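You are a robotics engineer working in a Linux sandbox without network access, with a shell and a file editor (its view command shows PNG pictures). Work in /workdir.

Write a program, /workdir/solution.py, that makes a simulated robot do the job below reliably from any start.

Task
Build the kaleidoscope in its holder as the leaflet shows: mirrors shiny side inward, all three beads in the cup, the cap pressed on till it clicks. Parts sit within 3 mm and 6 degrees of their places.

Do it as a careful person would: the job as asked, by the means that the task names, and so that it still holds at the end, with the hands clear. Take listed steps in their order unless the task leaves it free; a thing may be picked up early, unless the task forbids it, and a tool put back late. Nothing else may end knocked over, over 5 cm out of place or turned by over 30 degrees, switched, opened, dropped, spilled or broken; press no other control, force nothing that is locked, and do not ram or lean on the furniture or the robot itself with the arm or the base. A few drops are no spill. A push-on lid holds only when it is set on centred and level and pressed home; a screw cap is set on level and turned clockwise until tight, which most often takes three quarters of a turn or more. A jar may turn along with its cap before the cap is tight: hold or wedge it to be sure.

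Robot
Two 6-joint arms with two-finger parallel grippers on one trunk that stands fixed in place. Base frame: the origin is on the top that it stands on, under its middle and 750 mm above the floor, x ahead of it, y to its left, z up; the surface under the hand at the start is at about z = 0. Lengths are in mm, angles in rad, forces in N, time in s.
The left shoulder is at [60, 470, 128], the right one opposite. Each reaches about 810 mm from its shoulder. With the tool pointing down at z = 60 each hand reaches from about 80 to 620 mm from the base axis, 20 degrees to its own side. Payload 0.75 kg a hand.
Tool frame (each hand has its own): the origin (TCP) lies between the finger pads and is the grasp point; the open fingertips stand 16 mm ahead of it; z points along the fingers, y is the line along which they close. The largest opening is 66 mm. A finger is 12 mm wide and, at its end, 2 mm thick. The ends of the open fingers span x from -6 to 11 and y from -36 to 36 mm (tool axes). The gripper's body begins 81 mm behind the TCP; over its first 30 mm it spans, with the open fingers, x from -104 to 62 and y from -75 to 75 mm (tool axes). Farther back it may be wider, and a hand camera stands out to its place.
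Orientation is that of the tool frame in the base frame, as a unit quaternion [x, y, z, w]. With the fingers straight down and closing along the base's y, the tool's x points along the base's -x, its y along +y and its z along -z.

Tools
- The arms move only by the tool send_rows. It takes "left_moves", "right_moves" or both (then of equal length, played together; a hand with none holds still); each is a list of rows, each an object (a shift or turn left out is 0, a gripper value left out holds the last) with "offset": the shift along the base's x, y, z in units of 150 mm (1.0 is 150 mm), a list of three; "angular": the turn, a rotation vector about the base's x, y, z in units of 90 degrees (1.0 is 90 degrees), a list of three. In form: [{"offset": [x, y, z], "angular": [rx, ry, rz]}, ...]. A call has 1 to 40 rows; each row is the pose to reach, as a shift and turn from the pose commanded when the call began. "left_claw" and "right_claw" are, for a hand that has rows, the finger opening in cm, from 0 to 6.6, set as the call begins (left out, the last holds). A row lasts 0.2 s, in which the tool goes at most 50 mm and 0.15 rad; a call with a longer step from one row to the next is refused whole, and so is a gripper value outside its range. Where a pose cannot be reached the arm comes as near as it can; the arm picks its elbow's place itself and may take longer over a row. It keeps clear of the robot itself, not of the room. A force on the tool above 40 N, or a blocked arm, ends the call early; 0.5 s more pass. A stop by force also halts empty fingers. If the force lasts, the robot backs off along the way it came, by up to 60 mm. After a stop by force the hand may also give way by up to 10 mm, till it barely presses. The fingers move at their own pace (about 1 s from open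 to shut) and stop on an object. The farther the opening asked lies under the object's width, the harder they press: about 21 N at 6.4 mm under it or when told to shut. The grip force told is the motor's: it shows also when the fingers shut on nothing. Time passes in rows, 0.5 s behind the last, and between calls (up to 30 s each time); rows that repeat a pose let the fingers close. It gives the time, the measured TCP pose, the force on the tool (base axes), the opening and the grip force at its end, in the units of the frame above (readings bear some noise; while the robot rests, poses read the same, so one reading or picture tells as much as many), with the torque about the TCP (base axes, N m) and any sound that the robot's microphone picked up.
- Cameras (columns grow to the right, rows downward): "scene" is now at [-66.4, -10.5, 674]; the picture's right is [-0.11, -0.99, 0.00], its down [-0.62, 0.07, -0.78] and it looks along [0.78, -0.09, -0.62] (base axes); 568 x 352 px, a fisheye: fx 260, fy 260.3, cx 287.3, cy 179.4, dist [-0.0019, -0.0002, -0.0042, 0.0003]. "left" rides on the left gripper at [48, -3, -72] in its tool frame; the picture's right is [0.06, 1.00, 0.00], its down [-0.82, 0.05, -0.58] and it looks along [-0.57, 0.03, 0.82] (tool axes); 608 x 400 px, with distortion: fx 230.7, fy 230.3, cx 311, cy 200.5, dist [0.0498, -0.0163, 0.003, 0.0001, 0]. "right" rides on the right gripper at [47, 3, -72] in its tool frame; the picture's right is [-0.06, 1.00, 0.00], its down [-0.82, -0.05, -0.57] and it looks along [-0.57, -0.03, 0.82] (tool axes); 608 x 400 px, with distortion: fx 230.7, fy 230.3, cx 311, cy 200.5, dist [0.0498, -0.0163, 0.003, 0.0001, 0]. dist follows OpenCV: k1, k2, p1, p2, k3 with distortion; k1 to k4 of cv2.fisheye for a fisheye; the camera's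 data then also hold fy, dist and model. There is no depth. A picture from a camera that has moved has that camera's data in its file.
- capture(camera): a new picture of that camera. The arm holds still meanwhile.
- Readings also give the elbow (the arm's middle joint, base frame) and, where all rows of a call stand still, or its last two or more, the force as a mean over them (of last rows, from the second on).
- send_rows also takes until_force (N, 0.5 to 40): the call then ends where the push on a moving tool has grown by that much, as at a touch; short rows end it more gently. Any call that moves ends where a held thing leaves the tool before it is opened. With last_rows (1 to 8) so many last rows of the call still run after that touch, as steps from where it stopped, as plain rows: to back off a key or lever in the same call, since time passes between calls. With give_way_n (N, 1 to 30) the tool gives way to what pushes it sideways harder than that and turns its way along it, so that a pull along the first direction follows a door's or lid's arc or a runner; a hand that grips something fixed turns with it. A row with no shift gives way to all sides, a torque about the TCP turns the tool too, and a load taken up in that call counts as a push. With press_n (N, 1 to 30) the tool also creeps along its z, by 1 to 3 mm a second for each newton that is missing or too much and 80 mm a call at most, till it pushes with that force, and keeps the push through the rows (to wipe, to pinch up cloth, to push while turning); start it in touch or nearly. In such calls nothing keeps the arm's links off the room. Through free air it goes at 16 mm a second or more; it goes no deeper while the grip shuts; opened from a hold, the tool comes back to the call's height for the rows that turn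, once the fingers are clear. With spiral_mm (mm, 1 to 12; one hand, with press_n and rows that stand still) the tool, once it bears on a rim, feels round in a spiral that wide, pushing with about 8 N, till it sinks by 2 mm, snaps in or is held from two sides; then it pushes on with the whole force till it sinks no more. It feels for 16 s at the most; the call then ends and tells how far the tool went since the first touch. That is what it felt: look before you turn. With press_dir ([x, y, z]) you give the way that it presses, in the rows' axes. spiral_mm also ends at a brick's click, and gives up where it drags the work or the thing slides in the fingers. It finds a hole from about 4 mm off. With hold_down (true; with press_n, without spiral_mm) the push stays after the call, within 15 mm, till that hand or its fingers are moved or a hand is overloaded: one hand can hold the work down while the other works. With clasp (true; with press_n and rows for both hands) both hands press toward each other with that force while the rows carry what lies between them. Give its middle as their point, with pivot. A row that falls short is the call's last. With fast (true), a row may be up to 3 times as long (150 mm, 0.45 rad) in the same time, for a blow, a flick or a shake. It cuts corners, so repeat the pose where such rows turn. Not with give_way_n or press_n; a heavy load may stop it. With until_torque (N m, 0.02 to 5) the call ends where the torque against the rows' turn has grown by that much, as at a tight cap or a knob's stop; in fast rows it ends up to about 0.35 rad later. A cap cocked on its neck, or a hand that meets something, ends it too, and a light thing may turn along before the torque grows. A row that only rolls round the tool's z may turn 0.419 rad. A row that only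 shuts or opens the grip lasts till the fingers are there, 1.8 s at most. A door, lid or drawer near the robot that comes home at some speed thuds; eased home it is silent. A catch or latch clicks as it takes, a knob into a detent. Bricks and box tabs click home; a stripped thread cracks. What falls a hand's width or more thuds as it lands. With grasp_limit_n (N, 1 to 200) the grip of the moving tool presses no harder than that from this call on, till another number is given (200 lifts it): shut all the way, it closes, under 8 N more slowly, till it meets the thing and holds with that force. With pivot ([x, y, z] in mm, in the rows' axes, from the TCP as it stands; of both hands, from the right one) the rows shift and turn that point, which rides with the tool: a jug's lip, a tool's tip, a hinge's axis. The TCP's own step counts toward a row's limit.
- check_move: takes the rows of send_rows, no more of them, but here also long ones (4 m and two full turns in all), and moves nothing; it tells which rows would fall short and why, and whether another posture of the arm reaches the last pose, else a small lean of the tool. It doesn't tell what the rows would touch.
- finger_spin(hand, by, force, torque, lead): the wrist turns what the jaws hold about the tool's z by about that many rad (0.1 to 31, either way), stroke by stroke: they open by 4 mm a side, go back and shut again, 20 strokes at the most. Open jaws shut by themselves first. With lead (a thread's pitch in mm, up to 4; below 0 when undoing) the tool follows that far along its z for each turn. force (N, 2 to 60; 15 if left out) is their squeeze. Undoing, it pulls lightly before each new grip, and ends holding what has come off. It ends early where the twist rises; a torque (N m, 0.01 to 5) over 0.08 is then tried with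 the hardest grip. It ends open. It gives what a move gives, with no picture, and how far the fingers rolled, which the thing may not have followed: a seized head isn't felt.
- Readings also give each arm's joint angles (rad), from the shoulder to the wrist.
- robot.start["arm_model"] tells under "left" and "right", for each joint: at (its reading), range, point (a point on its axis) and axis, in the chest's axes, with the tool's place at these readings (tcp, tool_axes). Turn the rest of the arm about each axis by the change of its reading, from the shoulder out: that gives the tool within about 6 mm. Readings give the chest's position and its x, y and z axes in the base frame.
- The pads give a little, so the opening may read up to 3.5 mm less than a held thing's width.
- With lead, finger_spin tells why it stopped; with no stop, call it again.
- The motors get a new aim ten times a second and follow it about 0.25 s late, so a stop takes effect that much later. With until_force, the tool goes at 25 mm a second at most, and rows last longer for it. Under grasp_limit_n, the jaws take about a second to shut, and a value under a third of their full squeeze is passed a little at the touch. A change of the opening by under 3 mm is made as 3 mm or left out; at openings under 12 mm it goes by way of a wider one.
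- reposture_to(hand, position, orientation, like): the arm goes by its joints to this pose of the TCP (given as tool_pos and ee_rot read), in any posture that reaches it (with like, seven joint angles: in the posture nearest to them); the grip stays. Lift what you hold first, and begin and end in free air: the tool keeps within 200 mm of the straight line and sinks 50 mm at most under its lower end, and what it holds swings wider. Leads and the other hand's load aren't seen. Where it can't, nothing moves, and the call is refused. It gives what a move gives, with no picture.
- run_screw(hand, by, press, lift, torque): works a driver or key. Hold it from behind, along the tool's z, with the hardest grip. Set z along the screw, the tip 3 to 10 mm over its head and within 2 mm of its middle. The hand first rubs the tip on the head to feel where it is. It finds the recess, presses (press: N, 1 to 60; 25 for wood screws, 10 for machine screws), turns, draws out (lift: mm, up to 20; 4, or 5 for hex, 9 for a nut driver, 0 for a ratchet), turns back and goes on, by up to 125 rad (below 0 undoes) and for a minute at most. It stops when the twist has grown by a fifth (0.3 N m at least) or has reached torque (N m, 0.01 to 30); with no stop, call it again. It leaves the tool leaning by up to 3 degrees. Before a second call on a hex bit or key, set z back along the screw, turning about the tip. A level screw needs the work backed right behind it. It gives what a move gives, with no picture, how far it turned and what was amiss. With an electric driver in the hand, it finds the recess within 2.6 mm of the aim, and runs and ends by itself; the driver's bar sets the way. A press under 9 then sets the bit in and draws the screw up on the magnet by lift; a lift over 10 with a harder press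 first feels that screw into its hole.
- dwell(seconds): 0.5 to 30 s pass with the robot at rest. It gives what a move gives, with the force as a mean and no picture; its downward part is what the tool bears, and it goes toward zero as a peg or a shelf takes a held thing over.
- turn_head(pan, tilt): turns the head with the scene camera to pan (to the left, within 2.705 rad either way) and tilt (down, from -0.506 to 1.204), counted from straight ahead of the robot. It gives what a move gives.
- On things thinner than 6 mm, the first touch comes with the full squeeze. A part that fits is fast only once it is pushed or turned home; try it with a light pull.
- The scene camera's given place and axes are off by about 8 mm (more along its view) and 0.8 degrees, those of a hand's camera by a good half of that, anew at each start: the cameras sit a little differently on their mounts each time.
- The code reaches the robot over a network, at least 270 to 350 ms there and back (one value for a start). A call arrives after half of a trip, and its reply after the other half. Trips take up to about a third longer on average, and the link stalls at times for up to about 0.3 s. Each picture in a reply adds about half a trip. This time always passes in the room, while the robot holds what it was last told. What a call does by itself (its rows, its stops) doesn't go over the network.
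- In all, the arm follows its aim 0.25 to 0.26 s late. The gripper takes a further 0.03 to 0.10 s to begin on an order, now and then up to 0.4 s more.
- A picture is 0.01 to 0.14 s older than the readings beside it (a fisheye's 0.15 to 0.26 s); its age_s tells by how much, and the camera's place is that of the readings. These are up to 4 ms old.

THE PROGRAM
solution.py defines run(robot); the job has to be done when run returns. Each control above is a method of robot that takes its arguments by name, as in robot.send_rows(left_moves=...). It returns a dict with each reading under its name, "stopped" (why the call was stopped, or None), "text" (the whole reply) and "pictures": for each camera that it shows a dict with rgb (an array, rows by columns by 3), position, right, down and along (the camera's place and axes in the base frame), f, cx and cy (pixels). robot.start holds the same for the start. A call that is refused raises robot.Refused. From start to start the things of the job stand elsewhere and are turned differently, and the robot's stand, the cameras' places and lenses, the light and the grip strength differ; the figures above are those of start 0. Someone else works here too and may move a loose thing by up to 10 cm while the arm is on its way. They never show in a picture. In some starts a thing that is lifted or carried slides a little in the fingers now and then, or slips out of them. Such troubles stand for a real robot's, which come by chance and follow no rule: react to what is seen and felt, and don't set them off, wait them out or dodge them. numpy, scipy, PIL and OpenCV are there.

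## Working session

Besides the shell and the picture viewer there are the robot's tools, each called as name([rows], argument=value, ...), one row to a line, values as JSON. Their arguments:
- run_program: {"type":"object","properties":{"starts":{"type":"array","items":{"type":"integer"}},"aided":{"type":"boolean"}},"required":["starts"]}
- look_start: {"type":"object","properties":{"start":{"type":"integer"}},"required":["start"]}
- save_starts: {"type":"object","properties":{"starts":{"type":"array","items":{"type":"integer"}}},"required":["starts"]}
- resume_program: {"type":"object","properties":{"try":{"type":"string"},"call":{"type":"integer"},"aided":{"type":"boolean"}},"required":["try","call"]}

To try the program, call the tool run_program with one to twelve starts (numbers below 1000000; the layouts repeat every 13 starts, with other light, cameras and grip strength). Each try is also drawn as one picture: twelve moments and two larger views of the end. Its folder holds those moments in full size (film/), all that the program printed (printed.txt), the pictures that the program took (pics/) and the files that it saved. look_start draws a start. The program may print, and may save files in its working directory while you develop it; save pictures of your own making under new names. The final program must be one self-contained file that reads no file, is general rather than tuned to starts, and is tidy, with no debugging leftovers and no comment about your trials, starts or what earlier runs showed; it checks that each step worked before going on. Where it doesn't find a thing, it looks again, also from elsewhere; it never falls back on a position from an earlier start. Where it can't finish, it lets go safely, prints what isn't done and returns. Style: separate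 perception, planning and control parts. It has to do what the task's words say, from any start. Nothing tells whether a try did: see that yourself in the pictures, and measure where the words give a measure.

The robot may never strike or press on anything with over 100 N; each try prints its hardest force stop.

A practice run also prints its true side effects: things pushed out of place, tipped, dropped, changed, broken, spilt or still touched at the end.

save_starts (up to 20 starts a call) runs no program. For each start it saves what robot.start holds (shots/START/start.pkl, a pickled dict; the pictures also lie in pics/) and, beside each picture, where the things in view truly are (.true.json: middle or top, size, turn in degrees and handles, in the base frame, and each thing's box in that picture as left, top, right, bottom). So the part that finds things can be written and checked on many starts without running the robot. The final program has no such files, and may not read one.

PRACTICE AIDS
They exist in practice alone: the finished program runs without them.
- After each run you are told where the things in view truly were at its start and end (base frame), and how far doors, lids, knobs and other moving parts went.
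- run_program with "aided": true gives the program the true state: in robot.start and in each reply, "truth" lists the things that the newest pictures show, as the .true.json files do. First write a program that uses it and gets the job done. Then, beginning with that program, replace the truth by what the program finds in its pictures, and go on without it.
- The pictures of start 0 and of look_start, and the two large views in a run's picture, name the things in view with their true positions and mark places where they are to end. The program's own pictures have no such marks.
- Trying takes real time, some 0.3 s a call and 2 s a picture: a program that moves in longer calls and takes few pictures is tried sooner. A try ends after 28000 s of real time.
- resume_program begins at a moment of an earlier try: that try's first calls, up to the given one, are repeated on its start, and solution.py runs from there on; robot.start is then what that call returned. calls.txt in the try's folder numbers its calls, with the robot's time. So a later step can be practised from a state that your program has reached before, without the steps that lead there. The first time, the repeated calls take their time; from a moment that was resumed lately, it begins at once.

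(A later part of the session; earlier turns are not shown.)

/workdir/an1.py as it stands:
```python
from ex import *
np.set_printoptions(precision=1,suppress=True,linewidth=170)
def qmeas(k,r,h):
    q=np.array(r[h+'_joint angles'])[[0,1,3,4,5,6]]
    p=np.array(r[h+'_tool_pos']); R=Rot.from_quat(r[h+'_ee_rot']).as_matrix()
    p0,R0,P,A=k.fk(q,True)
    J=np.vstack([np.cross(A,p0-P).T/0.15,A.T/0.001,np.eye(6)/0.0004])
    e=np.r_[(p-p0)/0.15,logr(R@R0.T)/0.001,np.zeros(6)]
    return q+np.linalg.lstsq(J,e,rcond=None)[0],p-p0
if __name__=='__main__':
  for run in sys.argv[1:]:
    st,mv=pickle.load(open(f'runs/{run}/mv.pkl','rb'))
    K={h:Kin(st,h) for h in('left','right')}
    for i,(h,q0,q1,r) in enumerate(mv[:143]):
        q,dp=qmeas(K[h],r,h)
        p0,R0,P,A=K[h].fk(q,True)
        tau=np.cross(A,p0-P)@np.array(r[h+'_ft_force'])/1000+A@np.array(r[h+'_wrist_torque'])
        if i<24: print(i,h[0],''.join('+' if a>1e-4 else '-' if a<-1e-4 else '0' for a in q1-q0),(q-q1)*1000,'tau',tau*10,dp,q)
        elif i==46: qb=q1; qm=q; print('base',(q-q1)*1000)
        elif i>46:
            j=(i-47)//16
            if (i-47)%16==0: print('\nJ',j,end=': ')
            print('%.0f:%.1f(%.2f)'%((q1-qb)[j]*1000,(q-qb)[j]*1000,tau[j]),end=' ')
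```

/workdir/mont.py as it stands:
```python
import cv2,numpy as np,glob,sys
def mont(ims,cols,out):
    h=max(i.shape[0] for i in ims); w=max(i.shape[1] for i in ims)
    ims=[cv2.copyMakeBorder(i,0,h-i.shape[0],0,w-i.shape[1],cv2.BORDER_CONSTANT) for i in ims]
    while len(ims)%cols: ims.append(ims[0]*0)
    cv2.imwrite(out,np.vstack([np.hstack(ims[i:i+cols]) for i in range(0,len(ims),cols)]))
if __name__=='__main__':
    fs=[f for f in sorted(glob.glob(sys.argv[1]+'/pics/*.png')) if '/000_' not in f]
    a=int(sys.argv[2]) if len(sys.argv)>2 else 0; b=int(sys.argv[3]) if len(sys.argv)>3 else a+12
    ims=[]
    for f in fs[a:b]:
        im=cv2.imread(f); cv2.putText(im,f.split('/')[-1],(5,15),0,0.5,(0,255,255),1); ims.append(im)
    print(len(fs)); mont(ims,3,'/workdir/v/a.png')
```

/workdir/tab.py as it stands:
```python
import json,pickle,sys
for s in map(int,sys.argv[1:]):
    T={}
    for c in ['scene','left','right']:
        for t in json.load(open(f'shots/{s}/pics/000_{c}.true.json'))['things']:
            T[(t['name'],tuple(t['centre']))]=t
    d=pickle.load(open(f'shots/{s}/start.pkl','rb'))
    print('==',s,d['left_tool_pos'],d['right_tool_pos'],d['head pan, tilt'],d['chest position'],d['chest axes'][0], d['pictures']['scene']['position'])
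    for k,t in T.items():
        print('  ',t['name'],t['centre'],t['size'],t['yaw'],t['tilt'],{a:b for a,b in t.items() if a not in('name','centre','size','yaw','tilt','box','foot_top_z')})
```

View /workdir/v/a.png

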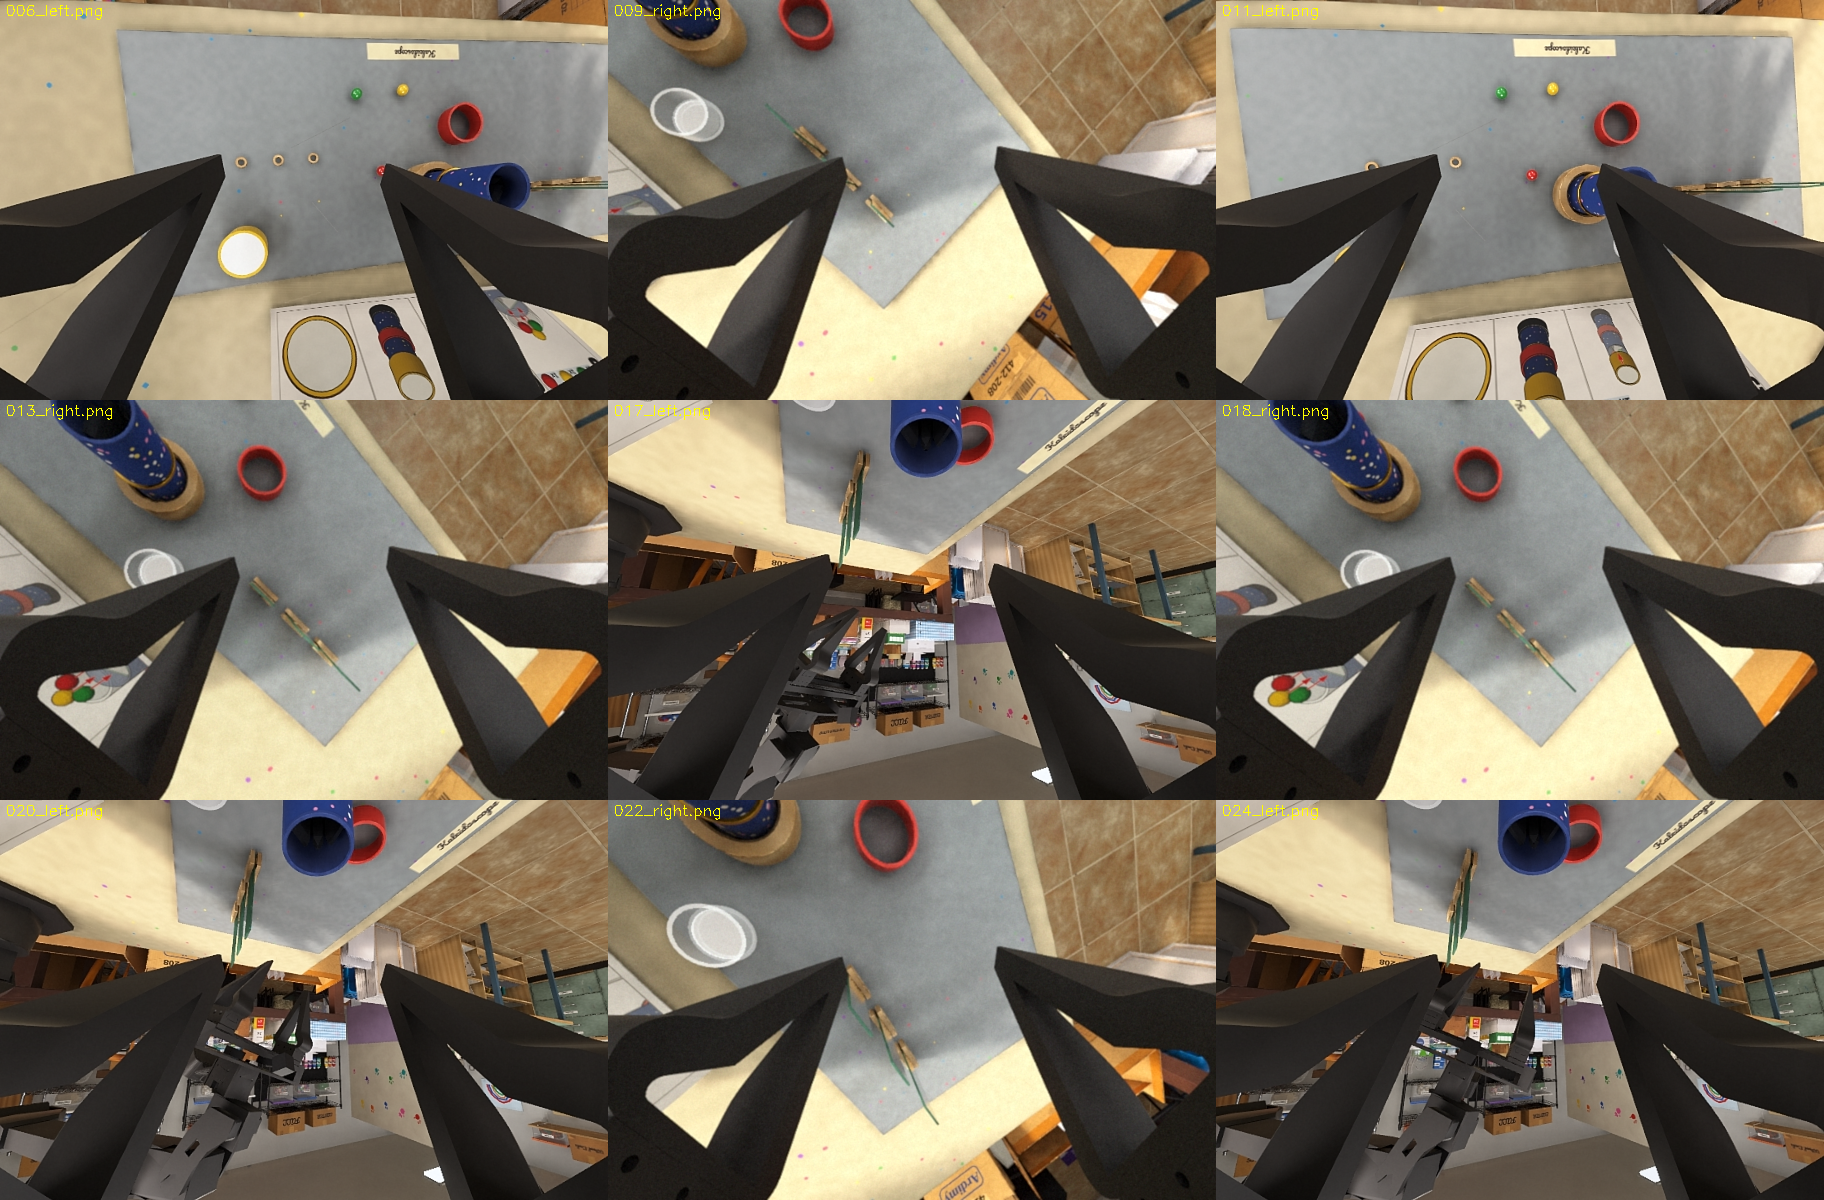

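```bash
cd /workdir; python3 an1.py 005_start0 | cut -c1-330; python3 -c "
import pickle
d=pickle.load(open('shots/7/start.pkl','rb'))
print(d.keys()); print(d['arm_model']['right']); print(d['right_joint angles'],d['right_tool_pos']); print({k:v for k,v in d['pictures']['right'].items() if k!='rgb'}); print({k:v for k,v in d['pictures']['scene'].items() if k!='rgb'})"; head -20 runs/007_start1/calls.txt | cut -c1-200; ls runs/007_start1
```

```text
0 l ++--++ [-6.2  0.6 27.8  3.5 -2.7 -9.2] tau [-0.4 15.3 39.6  1.3 26.1 -0.5] [-0.2 -0.2  0.4] [ 0.5  0.4  1.1 -0.1  1.6  0.6]
1 l ++-++- [-2.7  3.5 24.3 -4.4 -6.5  8.1] tau [-2.8 13.3 41.  -1.3 30.2  1. ] [-0.3  0.1  0. ] [ 0.6  0.4  1.  -0.   1.7  0.2]
2 l +-++-- [-5.1 34.2 -2.3 -3.6  8.   6.5] tau [ -3.9  -2.1 -37.7   0.1 -30.9   0.8] [ 0.1 -0.  -0.3] [ 0.7  0.3  1.2  0.1  1.5 -0.5]
3 l -+--++ [  2.5  10.6  17.7   5.8  -2.8 -10.1] tau [ 2.  13.  35.9  1.7 24.6 -0.8] [-0.3 -0.3  0.5] [ 0.6  0.3  1.  -0.   1.7  0.2]
4 l ++--++ [ -7.9  -0.9  35.3   3.8 -10.2 -12.6] tau [-3.5 20.2 41.3 -0.9 35.1 -1.1] [-0.4  0.1  0.5] [ 0.7  0.5  0.7 -0.   1.9  0.6]
5 l --++-- [-0.5 33.   3.8 -7.4  8.2  6.2] tau [ -3.4 -13.7 -46.5  -0.2 -40.4   0.9] [-0.1  0.4  0. ] [0.5 0.5 0.8 0.1 1.5 0.1]
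6 l +-+--+ [-4.9 27.4  7.1  7.1 -4.3 -9.9] tau [  1.4  -1.5 -35.6  -0.2 -27.7  -0.6] [ 0.   0.2 -0.1] [ 0.7  0.2  1.3 -0.1  1.4  0.4]
7 l -+-++- [  1.8   1.1  32.8  -7.7 -10.8   2.5] tau [ 2.3 22.4 43.6  0.4 32.6  1.4] [-0.4 -0.3  0.4] [0.5 0.5 0.8 0.  1.7 0.1]
8 l +-++-- [-3.7 33.6 -2.5 -4.1 12.1  8.2] tau [ -1.2  -1.2 -28.4   0.7 -22.3   0.8] [-0.3 -0.2 -0.2] [ 0.8  0.4  1.2  0.1  1.2 -2.9]
9 l -----+ [ 2.2 29.6 28.6  3.6 -3.6  0.1] tau [ 1.4 28.4 16.   1.8  2.3 -0.9] [-0.5 -0.3 -0.1] [ 0.6  0.4  1.1 -0.2  1.1 -2.6]
10 l ++-+++ [-2.2  7.5 18.  -6.5  2.8 -7.7] tau [-3.1 19.5 43.7 -2.5 29.3 -1.3] [-0.3 -0.7 -0.3] [ 0.6  0.4  1.1 -0.   1.2 -2.4]
11 l --+--+ [-0.3 30.5  0.3  3.4  5.  -4.3] tau [ -2.2  -2.6 -32.4  -3.6 -21.1  -0.7] [-0.3 -0.2 -0. ] [ 0.6  0.1  1.5 -0.2  0.9 -2. ]
12 l ++-++- [-2.4  9.5 15.1  3.4  2.7  6. ] tau [-4.9  1.2 19.5  1.5 15.2  1.5] [0.5 0.3 0.2] [ 0.9  0.2  1.4 -0.2  1.1 -2.5]
13 l --++-- [ 5.6 24.2  2.8 -4.9  2.   3.2] tau [ -0.6  -3.  -32.    1.8 -19.1   0.9] [0.1 0.  0.5] [ 0.5 -0.1  1.7  0.1  0.9 -2.8]
14 l ++---+ [-1.9  6.3 14.2 -5.6 12.4  3.3] tau [-3.5  2.7 30.1 -0.9 16.9 -0.4] [-0.4 -0.1  0.6] [ 0.7  0.1  1.7  0.   0.5 -2.5]
15 l ++--++ [-1.2  8.  20.8  4.7 -2.1 -7.8] tau [-2.5 27.2 45.5  1.6 39.4 -1.3] [-0.1 -0.1  0.4] [ 0.7  0.7  0.6 -0.1  1.6 -2.1]
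16 l --++-- [ 3.4 41.8 -3.9 -5.2 10.3  9.4] tau [ -0.7 -16.2 -48.1  -1.4 -44.5   0.7] [-0.3 -0.1  0.5] [ 0.7  0.6  0.7 -0.1  1.1 -2.6]
17 l --++-- [ 6.9 29.4 -3.5 -4.4  6.8  5.1] tau [  4.5   2.5 -28.9   2.2 -20.7   0.5] [-0.3 -0.1 -0.4] [ 0.6  0.1  1.6  0.   0.9 -2.7]
18 l ++-+-- [-1.9  3.8 22.8 -5.   4.5  3.2] tau [ 3.3  5.2 32.6  0.  21.9  0.7] [-0.4 -0.3  0.3] [ 0.8  0.2  1.4  0.1  0.8 -2.9]
19 l -+-+++ [ 1.1  7.1 14.9 -1.1  8.2 -5.7] tau [ 3.4  5.9 23.8 -1.2 16.  -0.6] [-0.4 -0.   0.3] [ 0.5  0.2  1.4  0.2  0.9 -2.8]
20 l +-+-++ [-10.4  23.7  -0.8  11.9  -1.4  -9.2] tau [  0.7   0.2 -28.5  -2.  -19.5  -0.1] [ 0.2  0.1 -0. ] [ 0.7 -0.1  1.8 -0.2  0.9 -2.3]
21 l ++-++- [ 0.9  4.5 22.8 -8.7 -2.1  9.9] tau [ 3.  19.4 43.8  1.5 32.2  0.5] [ 0.2  0.1 -0. ] [ 0.9  0.4  0.9 -0.   1.4 -2.9]
22 l -+++-+ [ 3.5  6.5  2.2 -2.5 11.  -8.6] tau [ -2.2 -21.4 -15.5  -1.4  -4.6  -1.1] [ 0.1 -0.1  1.2] [ 0.8  0.4  1.2  0.   0.9 -2.7]
23 l +00000 [-6.4 10.3  6.8  0.5  9.4  0. ] tau [-7.2  6.  25.7 -1.8 17.1  0.5] [-0.5 -0.7  0.4] [ 0.8  0.4  1.2  0.   0.8 -2.7]
base [-1.  12.6 10.1  0.7  7.5 -8.5]

J 0: 4:-1.0(-0.74) 8:3.4(-0.74) 12:7.1(-0.52) 16:10.4(-0.36) 20:14.7(-0.49) 24:19.1(-0.50) 20:19.2(0.14) 16:19.5(0.52) 12:17.6(0.76) 8:12.0(0.08) 4:5.6(0.35) 0:5.1(0.44) -4:-1.1(-0.52) -8:-3.2(0.34) -12:-6.0(0.23) 0:-6.1(-0.16) 
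J 1: 4:14.3(-1.39) 8:15.0(-1.04) 12:19.6(-0.32) 16:22.7(-1.54) 20:26.1(-1.39) 24:28.1(-2.19) 20:28.3(-0.37) 16:28.5(0.17) 12:28.4(1.18) 8:28.2(1.63) 4:28.2(1.00) 0:28.1(2.33) -4:28.1(2.27) -8:27.9(2.78) -12:27.6(3.70) 0:26.6(1.79) 
J 2: 4:9.8(-1.65) 8:18.6(-3.31) 12:18.7(-1.59) 16:21.2(-2.89) 20:28.5(-3.05) 24:31.4(-1.44) 20:31.3(0.63) 16:30.8(2.73) 12:29.0(2.12) 8:24.6(2.90) 4:17.2(2.63) 0:14.8(0.32) -4:12.0(2.91) -8:9.9(1.15) -12:4.8(2.77) 0:6.7(-2.97) 
J 3: 8:4.4(-0.19) 16:4.3(-0.09) 24:25.3(0.14) 32:30.4(-0.06) 40:37.4(-0.19) 48:44.3(-0.10) 40:42.3(-0.06) 32:32.3(0.01) 24:28.7(0.05) 16:16.6(-0.13) 8:7.6(-0.02) 0:4.4(-0.05) -8:-6.6(-0.13) -16:-9.7(0.02) -24:-14.4(0.13) 0:-1.5(0.01) 
J 4: 8:9.3(-0.30) 16:19.5(1.40) 24:22.9(0.02) 32:26.3(-1.67) 40:35.2(-1.60) 48:46.2(0.16) 40:37.1(-1.47) 32:39.1(0.70) 24:33.1(0.70) 16:19.7(0.22) 8:9.7(-0.41) 0:9.5(0.54) -8:-7.4(-1.53) -16:-20.2(-1.74) -24:-20.6(0.95) 0:0.6(0.58) 
J 5: 8:5.3(-0.03) 16:17.3(-0.07) 24:17.3(0.02) 32:24.4(-0.09) 40:29.2(-0.12) 48:29.3(-0.14) 40:29.3(-0.16) 32:29.4(0.04) 24:24.4(0.05) 16:15.4(0.05) 8:8.2(0.15) 0:3.1(0.18) -8:3.3(0.10) -16:-15.6(0.06) -24:-22.6(0.13) 0:-5.6(-0.10) 
dict_keys(['stopped', 'text', 'clock', 'left_tool_pos', 'left_ee_rot', 'left_ft_force', 'left_wrist_torque', 'left_grip_width', 'left_finger_force', 'left_joint angles', 'left_elbow', 'right_tool_pos', 'right_ee_rot', 'right_ft_force', 'right_wrist_torque', 'right_grip_width', 'right_finger_force', 'right_joint angles', 'right_elbow', 'chest position', 'chest axes', 'head pan, tilt', 'pictures', 'arm_model'])
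{'at': [-0.80442, 0.03822, 0.0, 1.43676, -0.00105, 1.69402, -0.79954], 'range': [[-3.05433, 3.05433], [-1.81514, 1.22173], [0.0, 0.0], [0.03491, 3.10669], [-3.05433, 3.05433], [-1.8326, 2.19911], [-3.05433, 3.05433]], 'point': [[60.0, -470.0, -48.0], [60.0, -470.0, 0.0], [60.0, -470.0, 0.0], [109.2, -521.1, 297.5], [247.3, -664.6, 316.7], [316.3, -736.3, 326.2], [314.3, -734.3, 221.5]], 'axis': [[0.0, 0.0, 1.0], [0.7205, 0.6935, 0.0], [0.0, 0.0, 0.0], [0.7205, 0.6935, 0.0], [0.6903, -0.7172, 0.0956], [0.7205, 0.6934, -0.0011], [-0.0198, 0.019, -0.9996]], 'slides': [False, False, False, False, False, False, False], 'tcp': [312.5, -732.5, 126.6], 'tool_axes': [[-0.9998, 0.0056, 0.0191], [0.006, 0.9998, 0.0189], [-0.019, 0.019, -0.9996]]}
[-0.805, 0.038, 0.0, 1.436, -0.002, 1.695, -0.799] [312.2, -732.5, 254.8]
{'position': array([ 266.1, -731.5,  326.8]), 'right': array([0.0655, 0.9977, 0.0186]), 'down': array([ 0.8275, -0.0648,  0.5577]), 'along': array([ 0.5575, -0.0211, -0.8299]), 'f': 230.7, 'cx': 311.0, 'cy': 200.5, 'fy': 230.3, 'dist': array([ 0.0498, -0.0163,  0.003 ,  0.0001,  0.    ]), 'model': 'radial', 'age_s': 0.137}
{'position': array([-63.2,  16.2, 684.2]), 'right': array([ 0.1639, -0.9865,  0.    ]), 'down': array([-0.5298, -0.0881, -0.8435]), 'along': array([ 0.8321,  0.1383, -0.5371]), 'f': 260.0, 'cx': 287.3, 'cy': 179.4, 'fy': 260.3, 'dist': array([-0.0019, -0.0002, -0.0042,  0.0003]), 'model': 'fisheye', 'age_s': 0.21}
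1 1.6 s reposture_to
2 3.2 s reposture_to
3 8.2 s send_rows
4 9.3 s send_rows
5 9.7 s capture
6 14.6 s send_rows
7 14.9 s capture
8 16.6 s send_rows
9 16.9 s capture
10 18.6 s send_rows
11 18.9 s capture
12 23.5 s send_rows
13 25.2 s send_rows
14 25.6 s capture
15 26.2 s capture
16 28.4 s send_rows
17 28.7 s capture
18 29.3 s capture
19 32.0 s send_rows
20 32.3 s capture
calls.txt
film
film.png
log.pkl
mv.pkl
pics
printed.txt
solution.py
```

save_starts(starts=[13,14,15,16,17,18,19,20,21,22,23,24,25])

```text
shots/13: start.pkl, pics/000_scene.true.json, pics/000_right.true.json, pics/000_left.true.json
shots/14: start.pkl, pics/000_scene.true.json, pics/000_right.true.json, pics/000_left.true.json
shots/15: start.pkl, pics/000_scene.true.json, pics/000_right.true.json, pics/000_left.true.json
shots/16: start.pkl, pics/000_scene.true.json, pics/000_right.true.json, pics/000_left.true.json
shots/17: start.pkl, pics/000_scene.true.json, pics/000_right.true.json, pics/000_left.true.json
shots/18: start.pkl, pics/000_scene.true.json, pics/000_right.true.json, pics/000_left.true.json
shots/19: start.pkl, pics/000_scene.true.json, pics/000_right.true.json, pics/000_left.true.json
shots/20: start.pkl, pics/000_scene.true.json, pics/000_right.true.json, pics/000_left.true.json
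shots/21: start.pkl, pics/000_scene.true.json, pics/000_right.true.json, pics/000_left.true.json
shots/22: start.pkl, pics/000_scene.true.json, pics/000_right.true.json, pics/000_left.true.json
shots/23: start.pkl, pics/000_scene.true.json, pics/000_right.true.json, pics/000_left.true.json
shots/24: start.pkl, pics/000_scene.true.json, pics/000_right.true.json, pics/000_left.true.json
shots/25: start.pkl, pics/000_scene.true.json, pics/000_right.true.json, pics/000_left.true.json
```

```bash
cd /workdir; python3 -c "
import cv2
from mont import mont
mont([cv2.imread(f'shots/{s}/pics/000_scene.png') for s in range(13,25)],3,'v/a.png')
mont([cv2.imread(f'shots/{s}/pics/000_left.png') for s in range(13,25)],3,'v/b.png')"; python3 tab.py 13 14 17| cut -c1-150
```

```text
== 13 [298.4, 190.2, 264.7] [334.4, -109.3, 263.3] [0.024, 0.63] [-0.1, 0.2, 127.9] [1.0, 0.0, 0.0] [-64.1   2.4 677.9]
   mirror strip [459.0, -145.0, 67.0] [30.0, 2.0, 116.0] 90.0 1 {}
   mirror strip [459.0, -205.0, 67.0] [30.0, 2.0, 116.0] 90.0 1 {}
   mirror strip [459.0, -265.0, 67.0] [30.0, 2.0, 116.0] 90.0 1 {}
   grip collar [520.0, -96.0, 20.0] [59.0, 59.0, 22.0] -171.0 0 {}
   bead cup [380.0, 118.0, 27.0] [50.0, 50.0, 35.0] 119.0 0 {}
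   glass bead [610.0, 32.0, 17.0] [16.0, 15.0, 16.0] 141.0 0 {}
   glass bead [506.0, 178.0, 17.0] [16.0, 15.0, 16.0] 41.0 0 {}
   glass bead [600.0, 71.0, 17.0] [16.0, 15.0, 16.0] 56.0 0 {}
   end cap [487.0, 328.0, 30.0] [58.0, 58.0, 41.0] 35.0 0 {}
   kaleidoscope leaflet [211.0, -96.0, 133.0] [420.0, 193.0, 265.0] 84.0 0 {}
   kaleidoscope tube [470.0, 25.0, 75.0] [56.0, 56.0, 132.0] 90.0 0 {}
   kaleidoscope board [530.0, 25.0, 22.0] [800.0, 340.0, 43.0] 90.0 0 {}
== 14 [260.9, 125.0, 295.4] [315.6, -157.8, 264.1] [0.115, 1.126] [-0.1, -0.0, 128.0] [1.0, -0.0004, 0.0] [-94.6   7.6 637.1]
   mirror strip [459.0, -145.0, 67.0] [30.0, 2.0, 116.0] 90.0 1 {}
   mirror strip [459.0, -205.0, 67.0] [30.0, 2.0, 116.0] 90.0 1 {}
   mirror strip [459.0, -265.0, 67.0] [30.0, 2.0, 116.0] 90.0 1 {}
   grip collar [566.0, -37.0, 20.0] [59.0, 59.0, 22.0] -175.0 0 {}
   bead cup [389.0, -44.0, 27.0] [50.0, 50.0, 35.0] 12.0 0 {}
   glass bead [504.0, 94.0, 17.0] [16.0, 15.0, 16.0] -124.0 0 {}
   glass bead [621.0, 53.0, 17.0] [16.0, 15.0, 16.0] -167.0 0 {}
   glass bead [617.0, 125.0, 17.0] [16.0, 15.0, 16.0] 126.0 0 {}
   end cap [414.0, 299.0, 30.0] [58.0, 58.0, 41.0] 10.0 0 {}
   kaleidoscope leaflet [212.0, 70.0, 133.0] [420.0, 193.0, 265.0] 87.0 0 {}
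   kaleidoscope tube [470.0, 25.0, 75.0] [56.0, 56.0, 132.0] 90.0 0 {}
   kaleidoscope board [530.0, 25.0, 22.0] [800.0, 340.0, 43.0] 90.0 0 {}
== 17 [305.5, 178.5, 264.3] [333.3, -115.5, 263.3] [0.19, 1.197] [0.2, -0.1, 128.0] [1.0, -0.0004, 0.0] [-101.2   11.4  632.5]
   mirror strip [459.0, -145.0, 67.0] [30.0, 2.0, 116.0] 90.0 1 {}
   mirror strip [459.0, -205.0, 67.0] [30.0, 2.0, 116.0] 90.0 1 {}
   mirror strip [459.0, -265.0, 67.0] [30.0, 2.0, 116.0] 90.0 1 {}
   grip collar [634.0, 73.0, 20.0] [59.0, 59.0, 22.0] 118.0 0 {}
   bead cup [340.0, 175.0, 22.0] [50.0, 50.0, 35.0] 169.0 15 {}
   glass bead [561.0, 52.0, 17.0] [16.0, 15.0, 16.0] 66.0 0 {}
   glass bead [601.0, 183.0, 17.0] [16.0, 15.0, 16.0] -150.0 0 {}
   end cap [458.0, 257.0, 30.0] [58.0, 58.0, 41.0] -133.0 0 {}
   kaleidoscope leaflet [188.0, -27.0, 133.0] [420.0, 193.0, 265.0] 88.0 0 {}
   kaleidoscope tube [470.0, 25.0, 75.0] [56.0, 56.0, 132.0] 90.0 0 {}
   kaleidoscope board [530.0, 25.0, 22.0] [800.0, 340.0, 43.0] 90.0 0 {}
```

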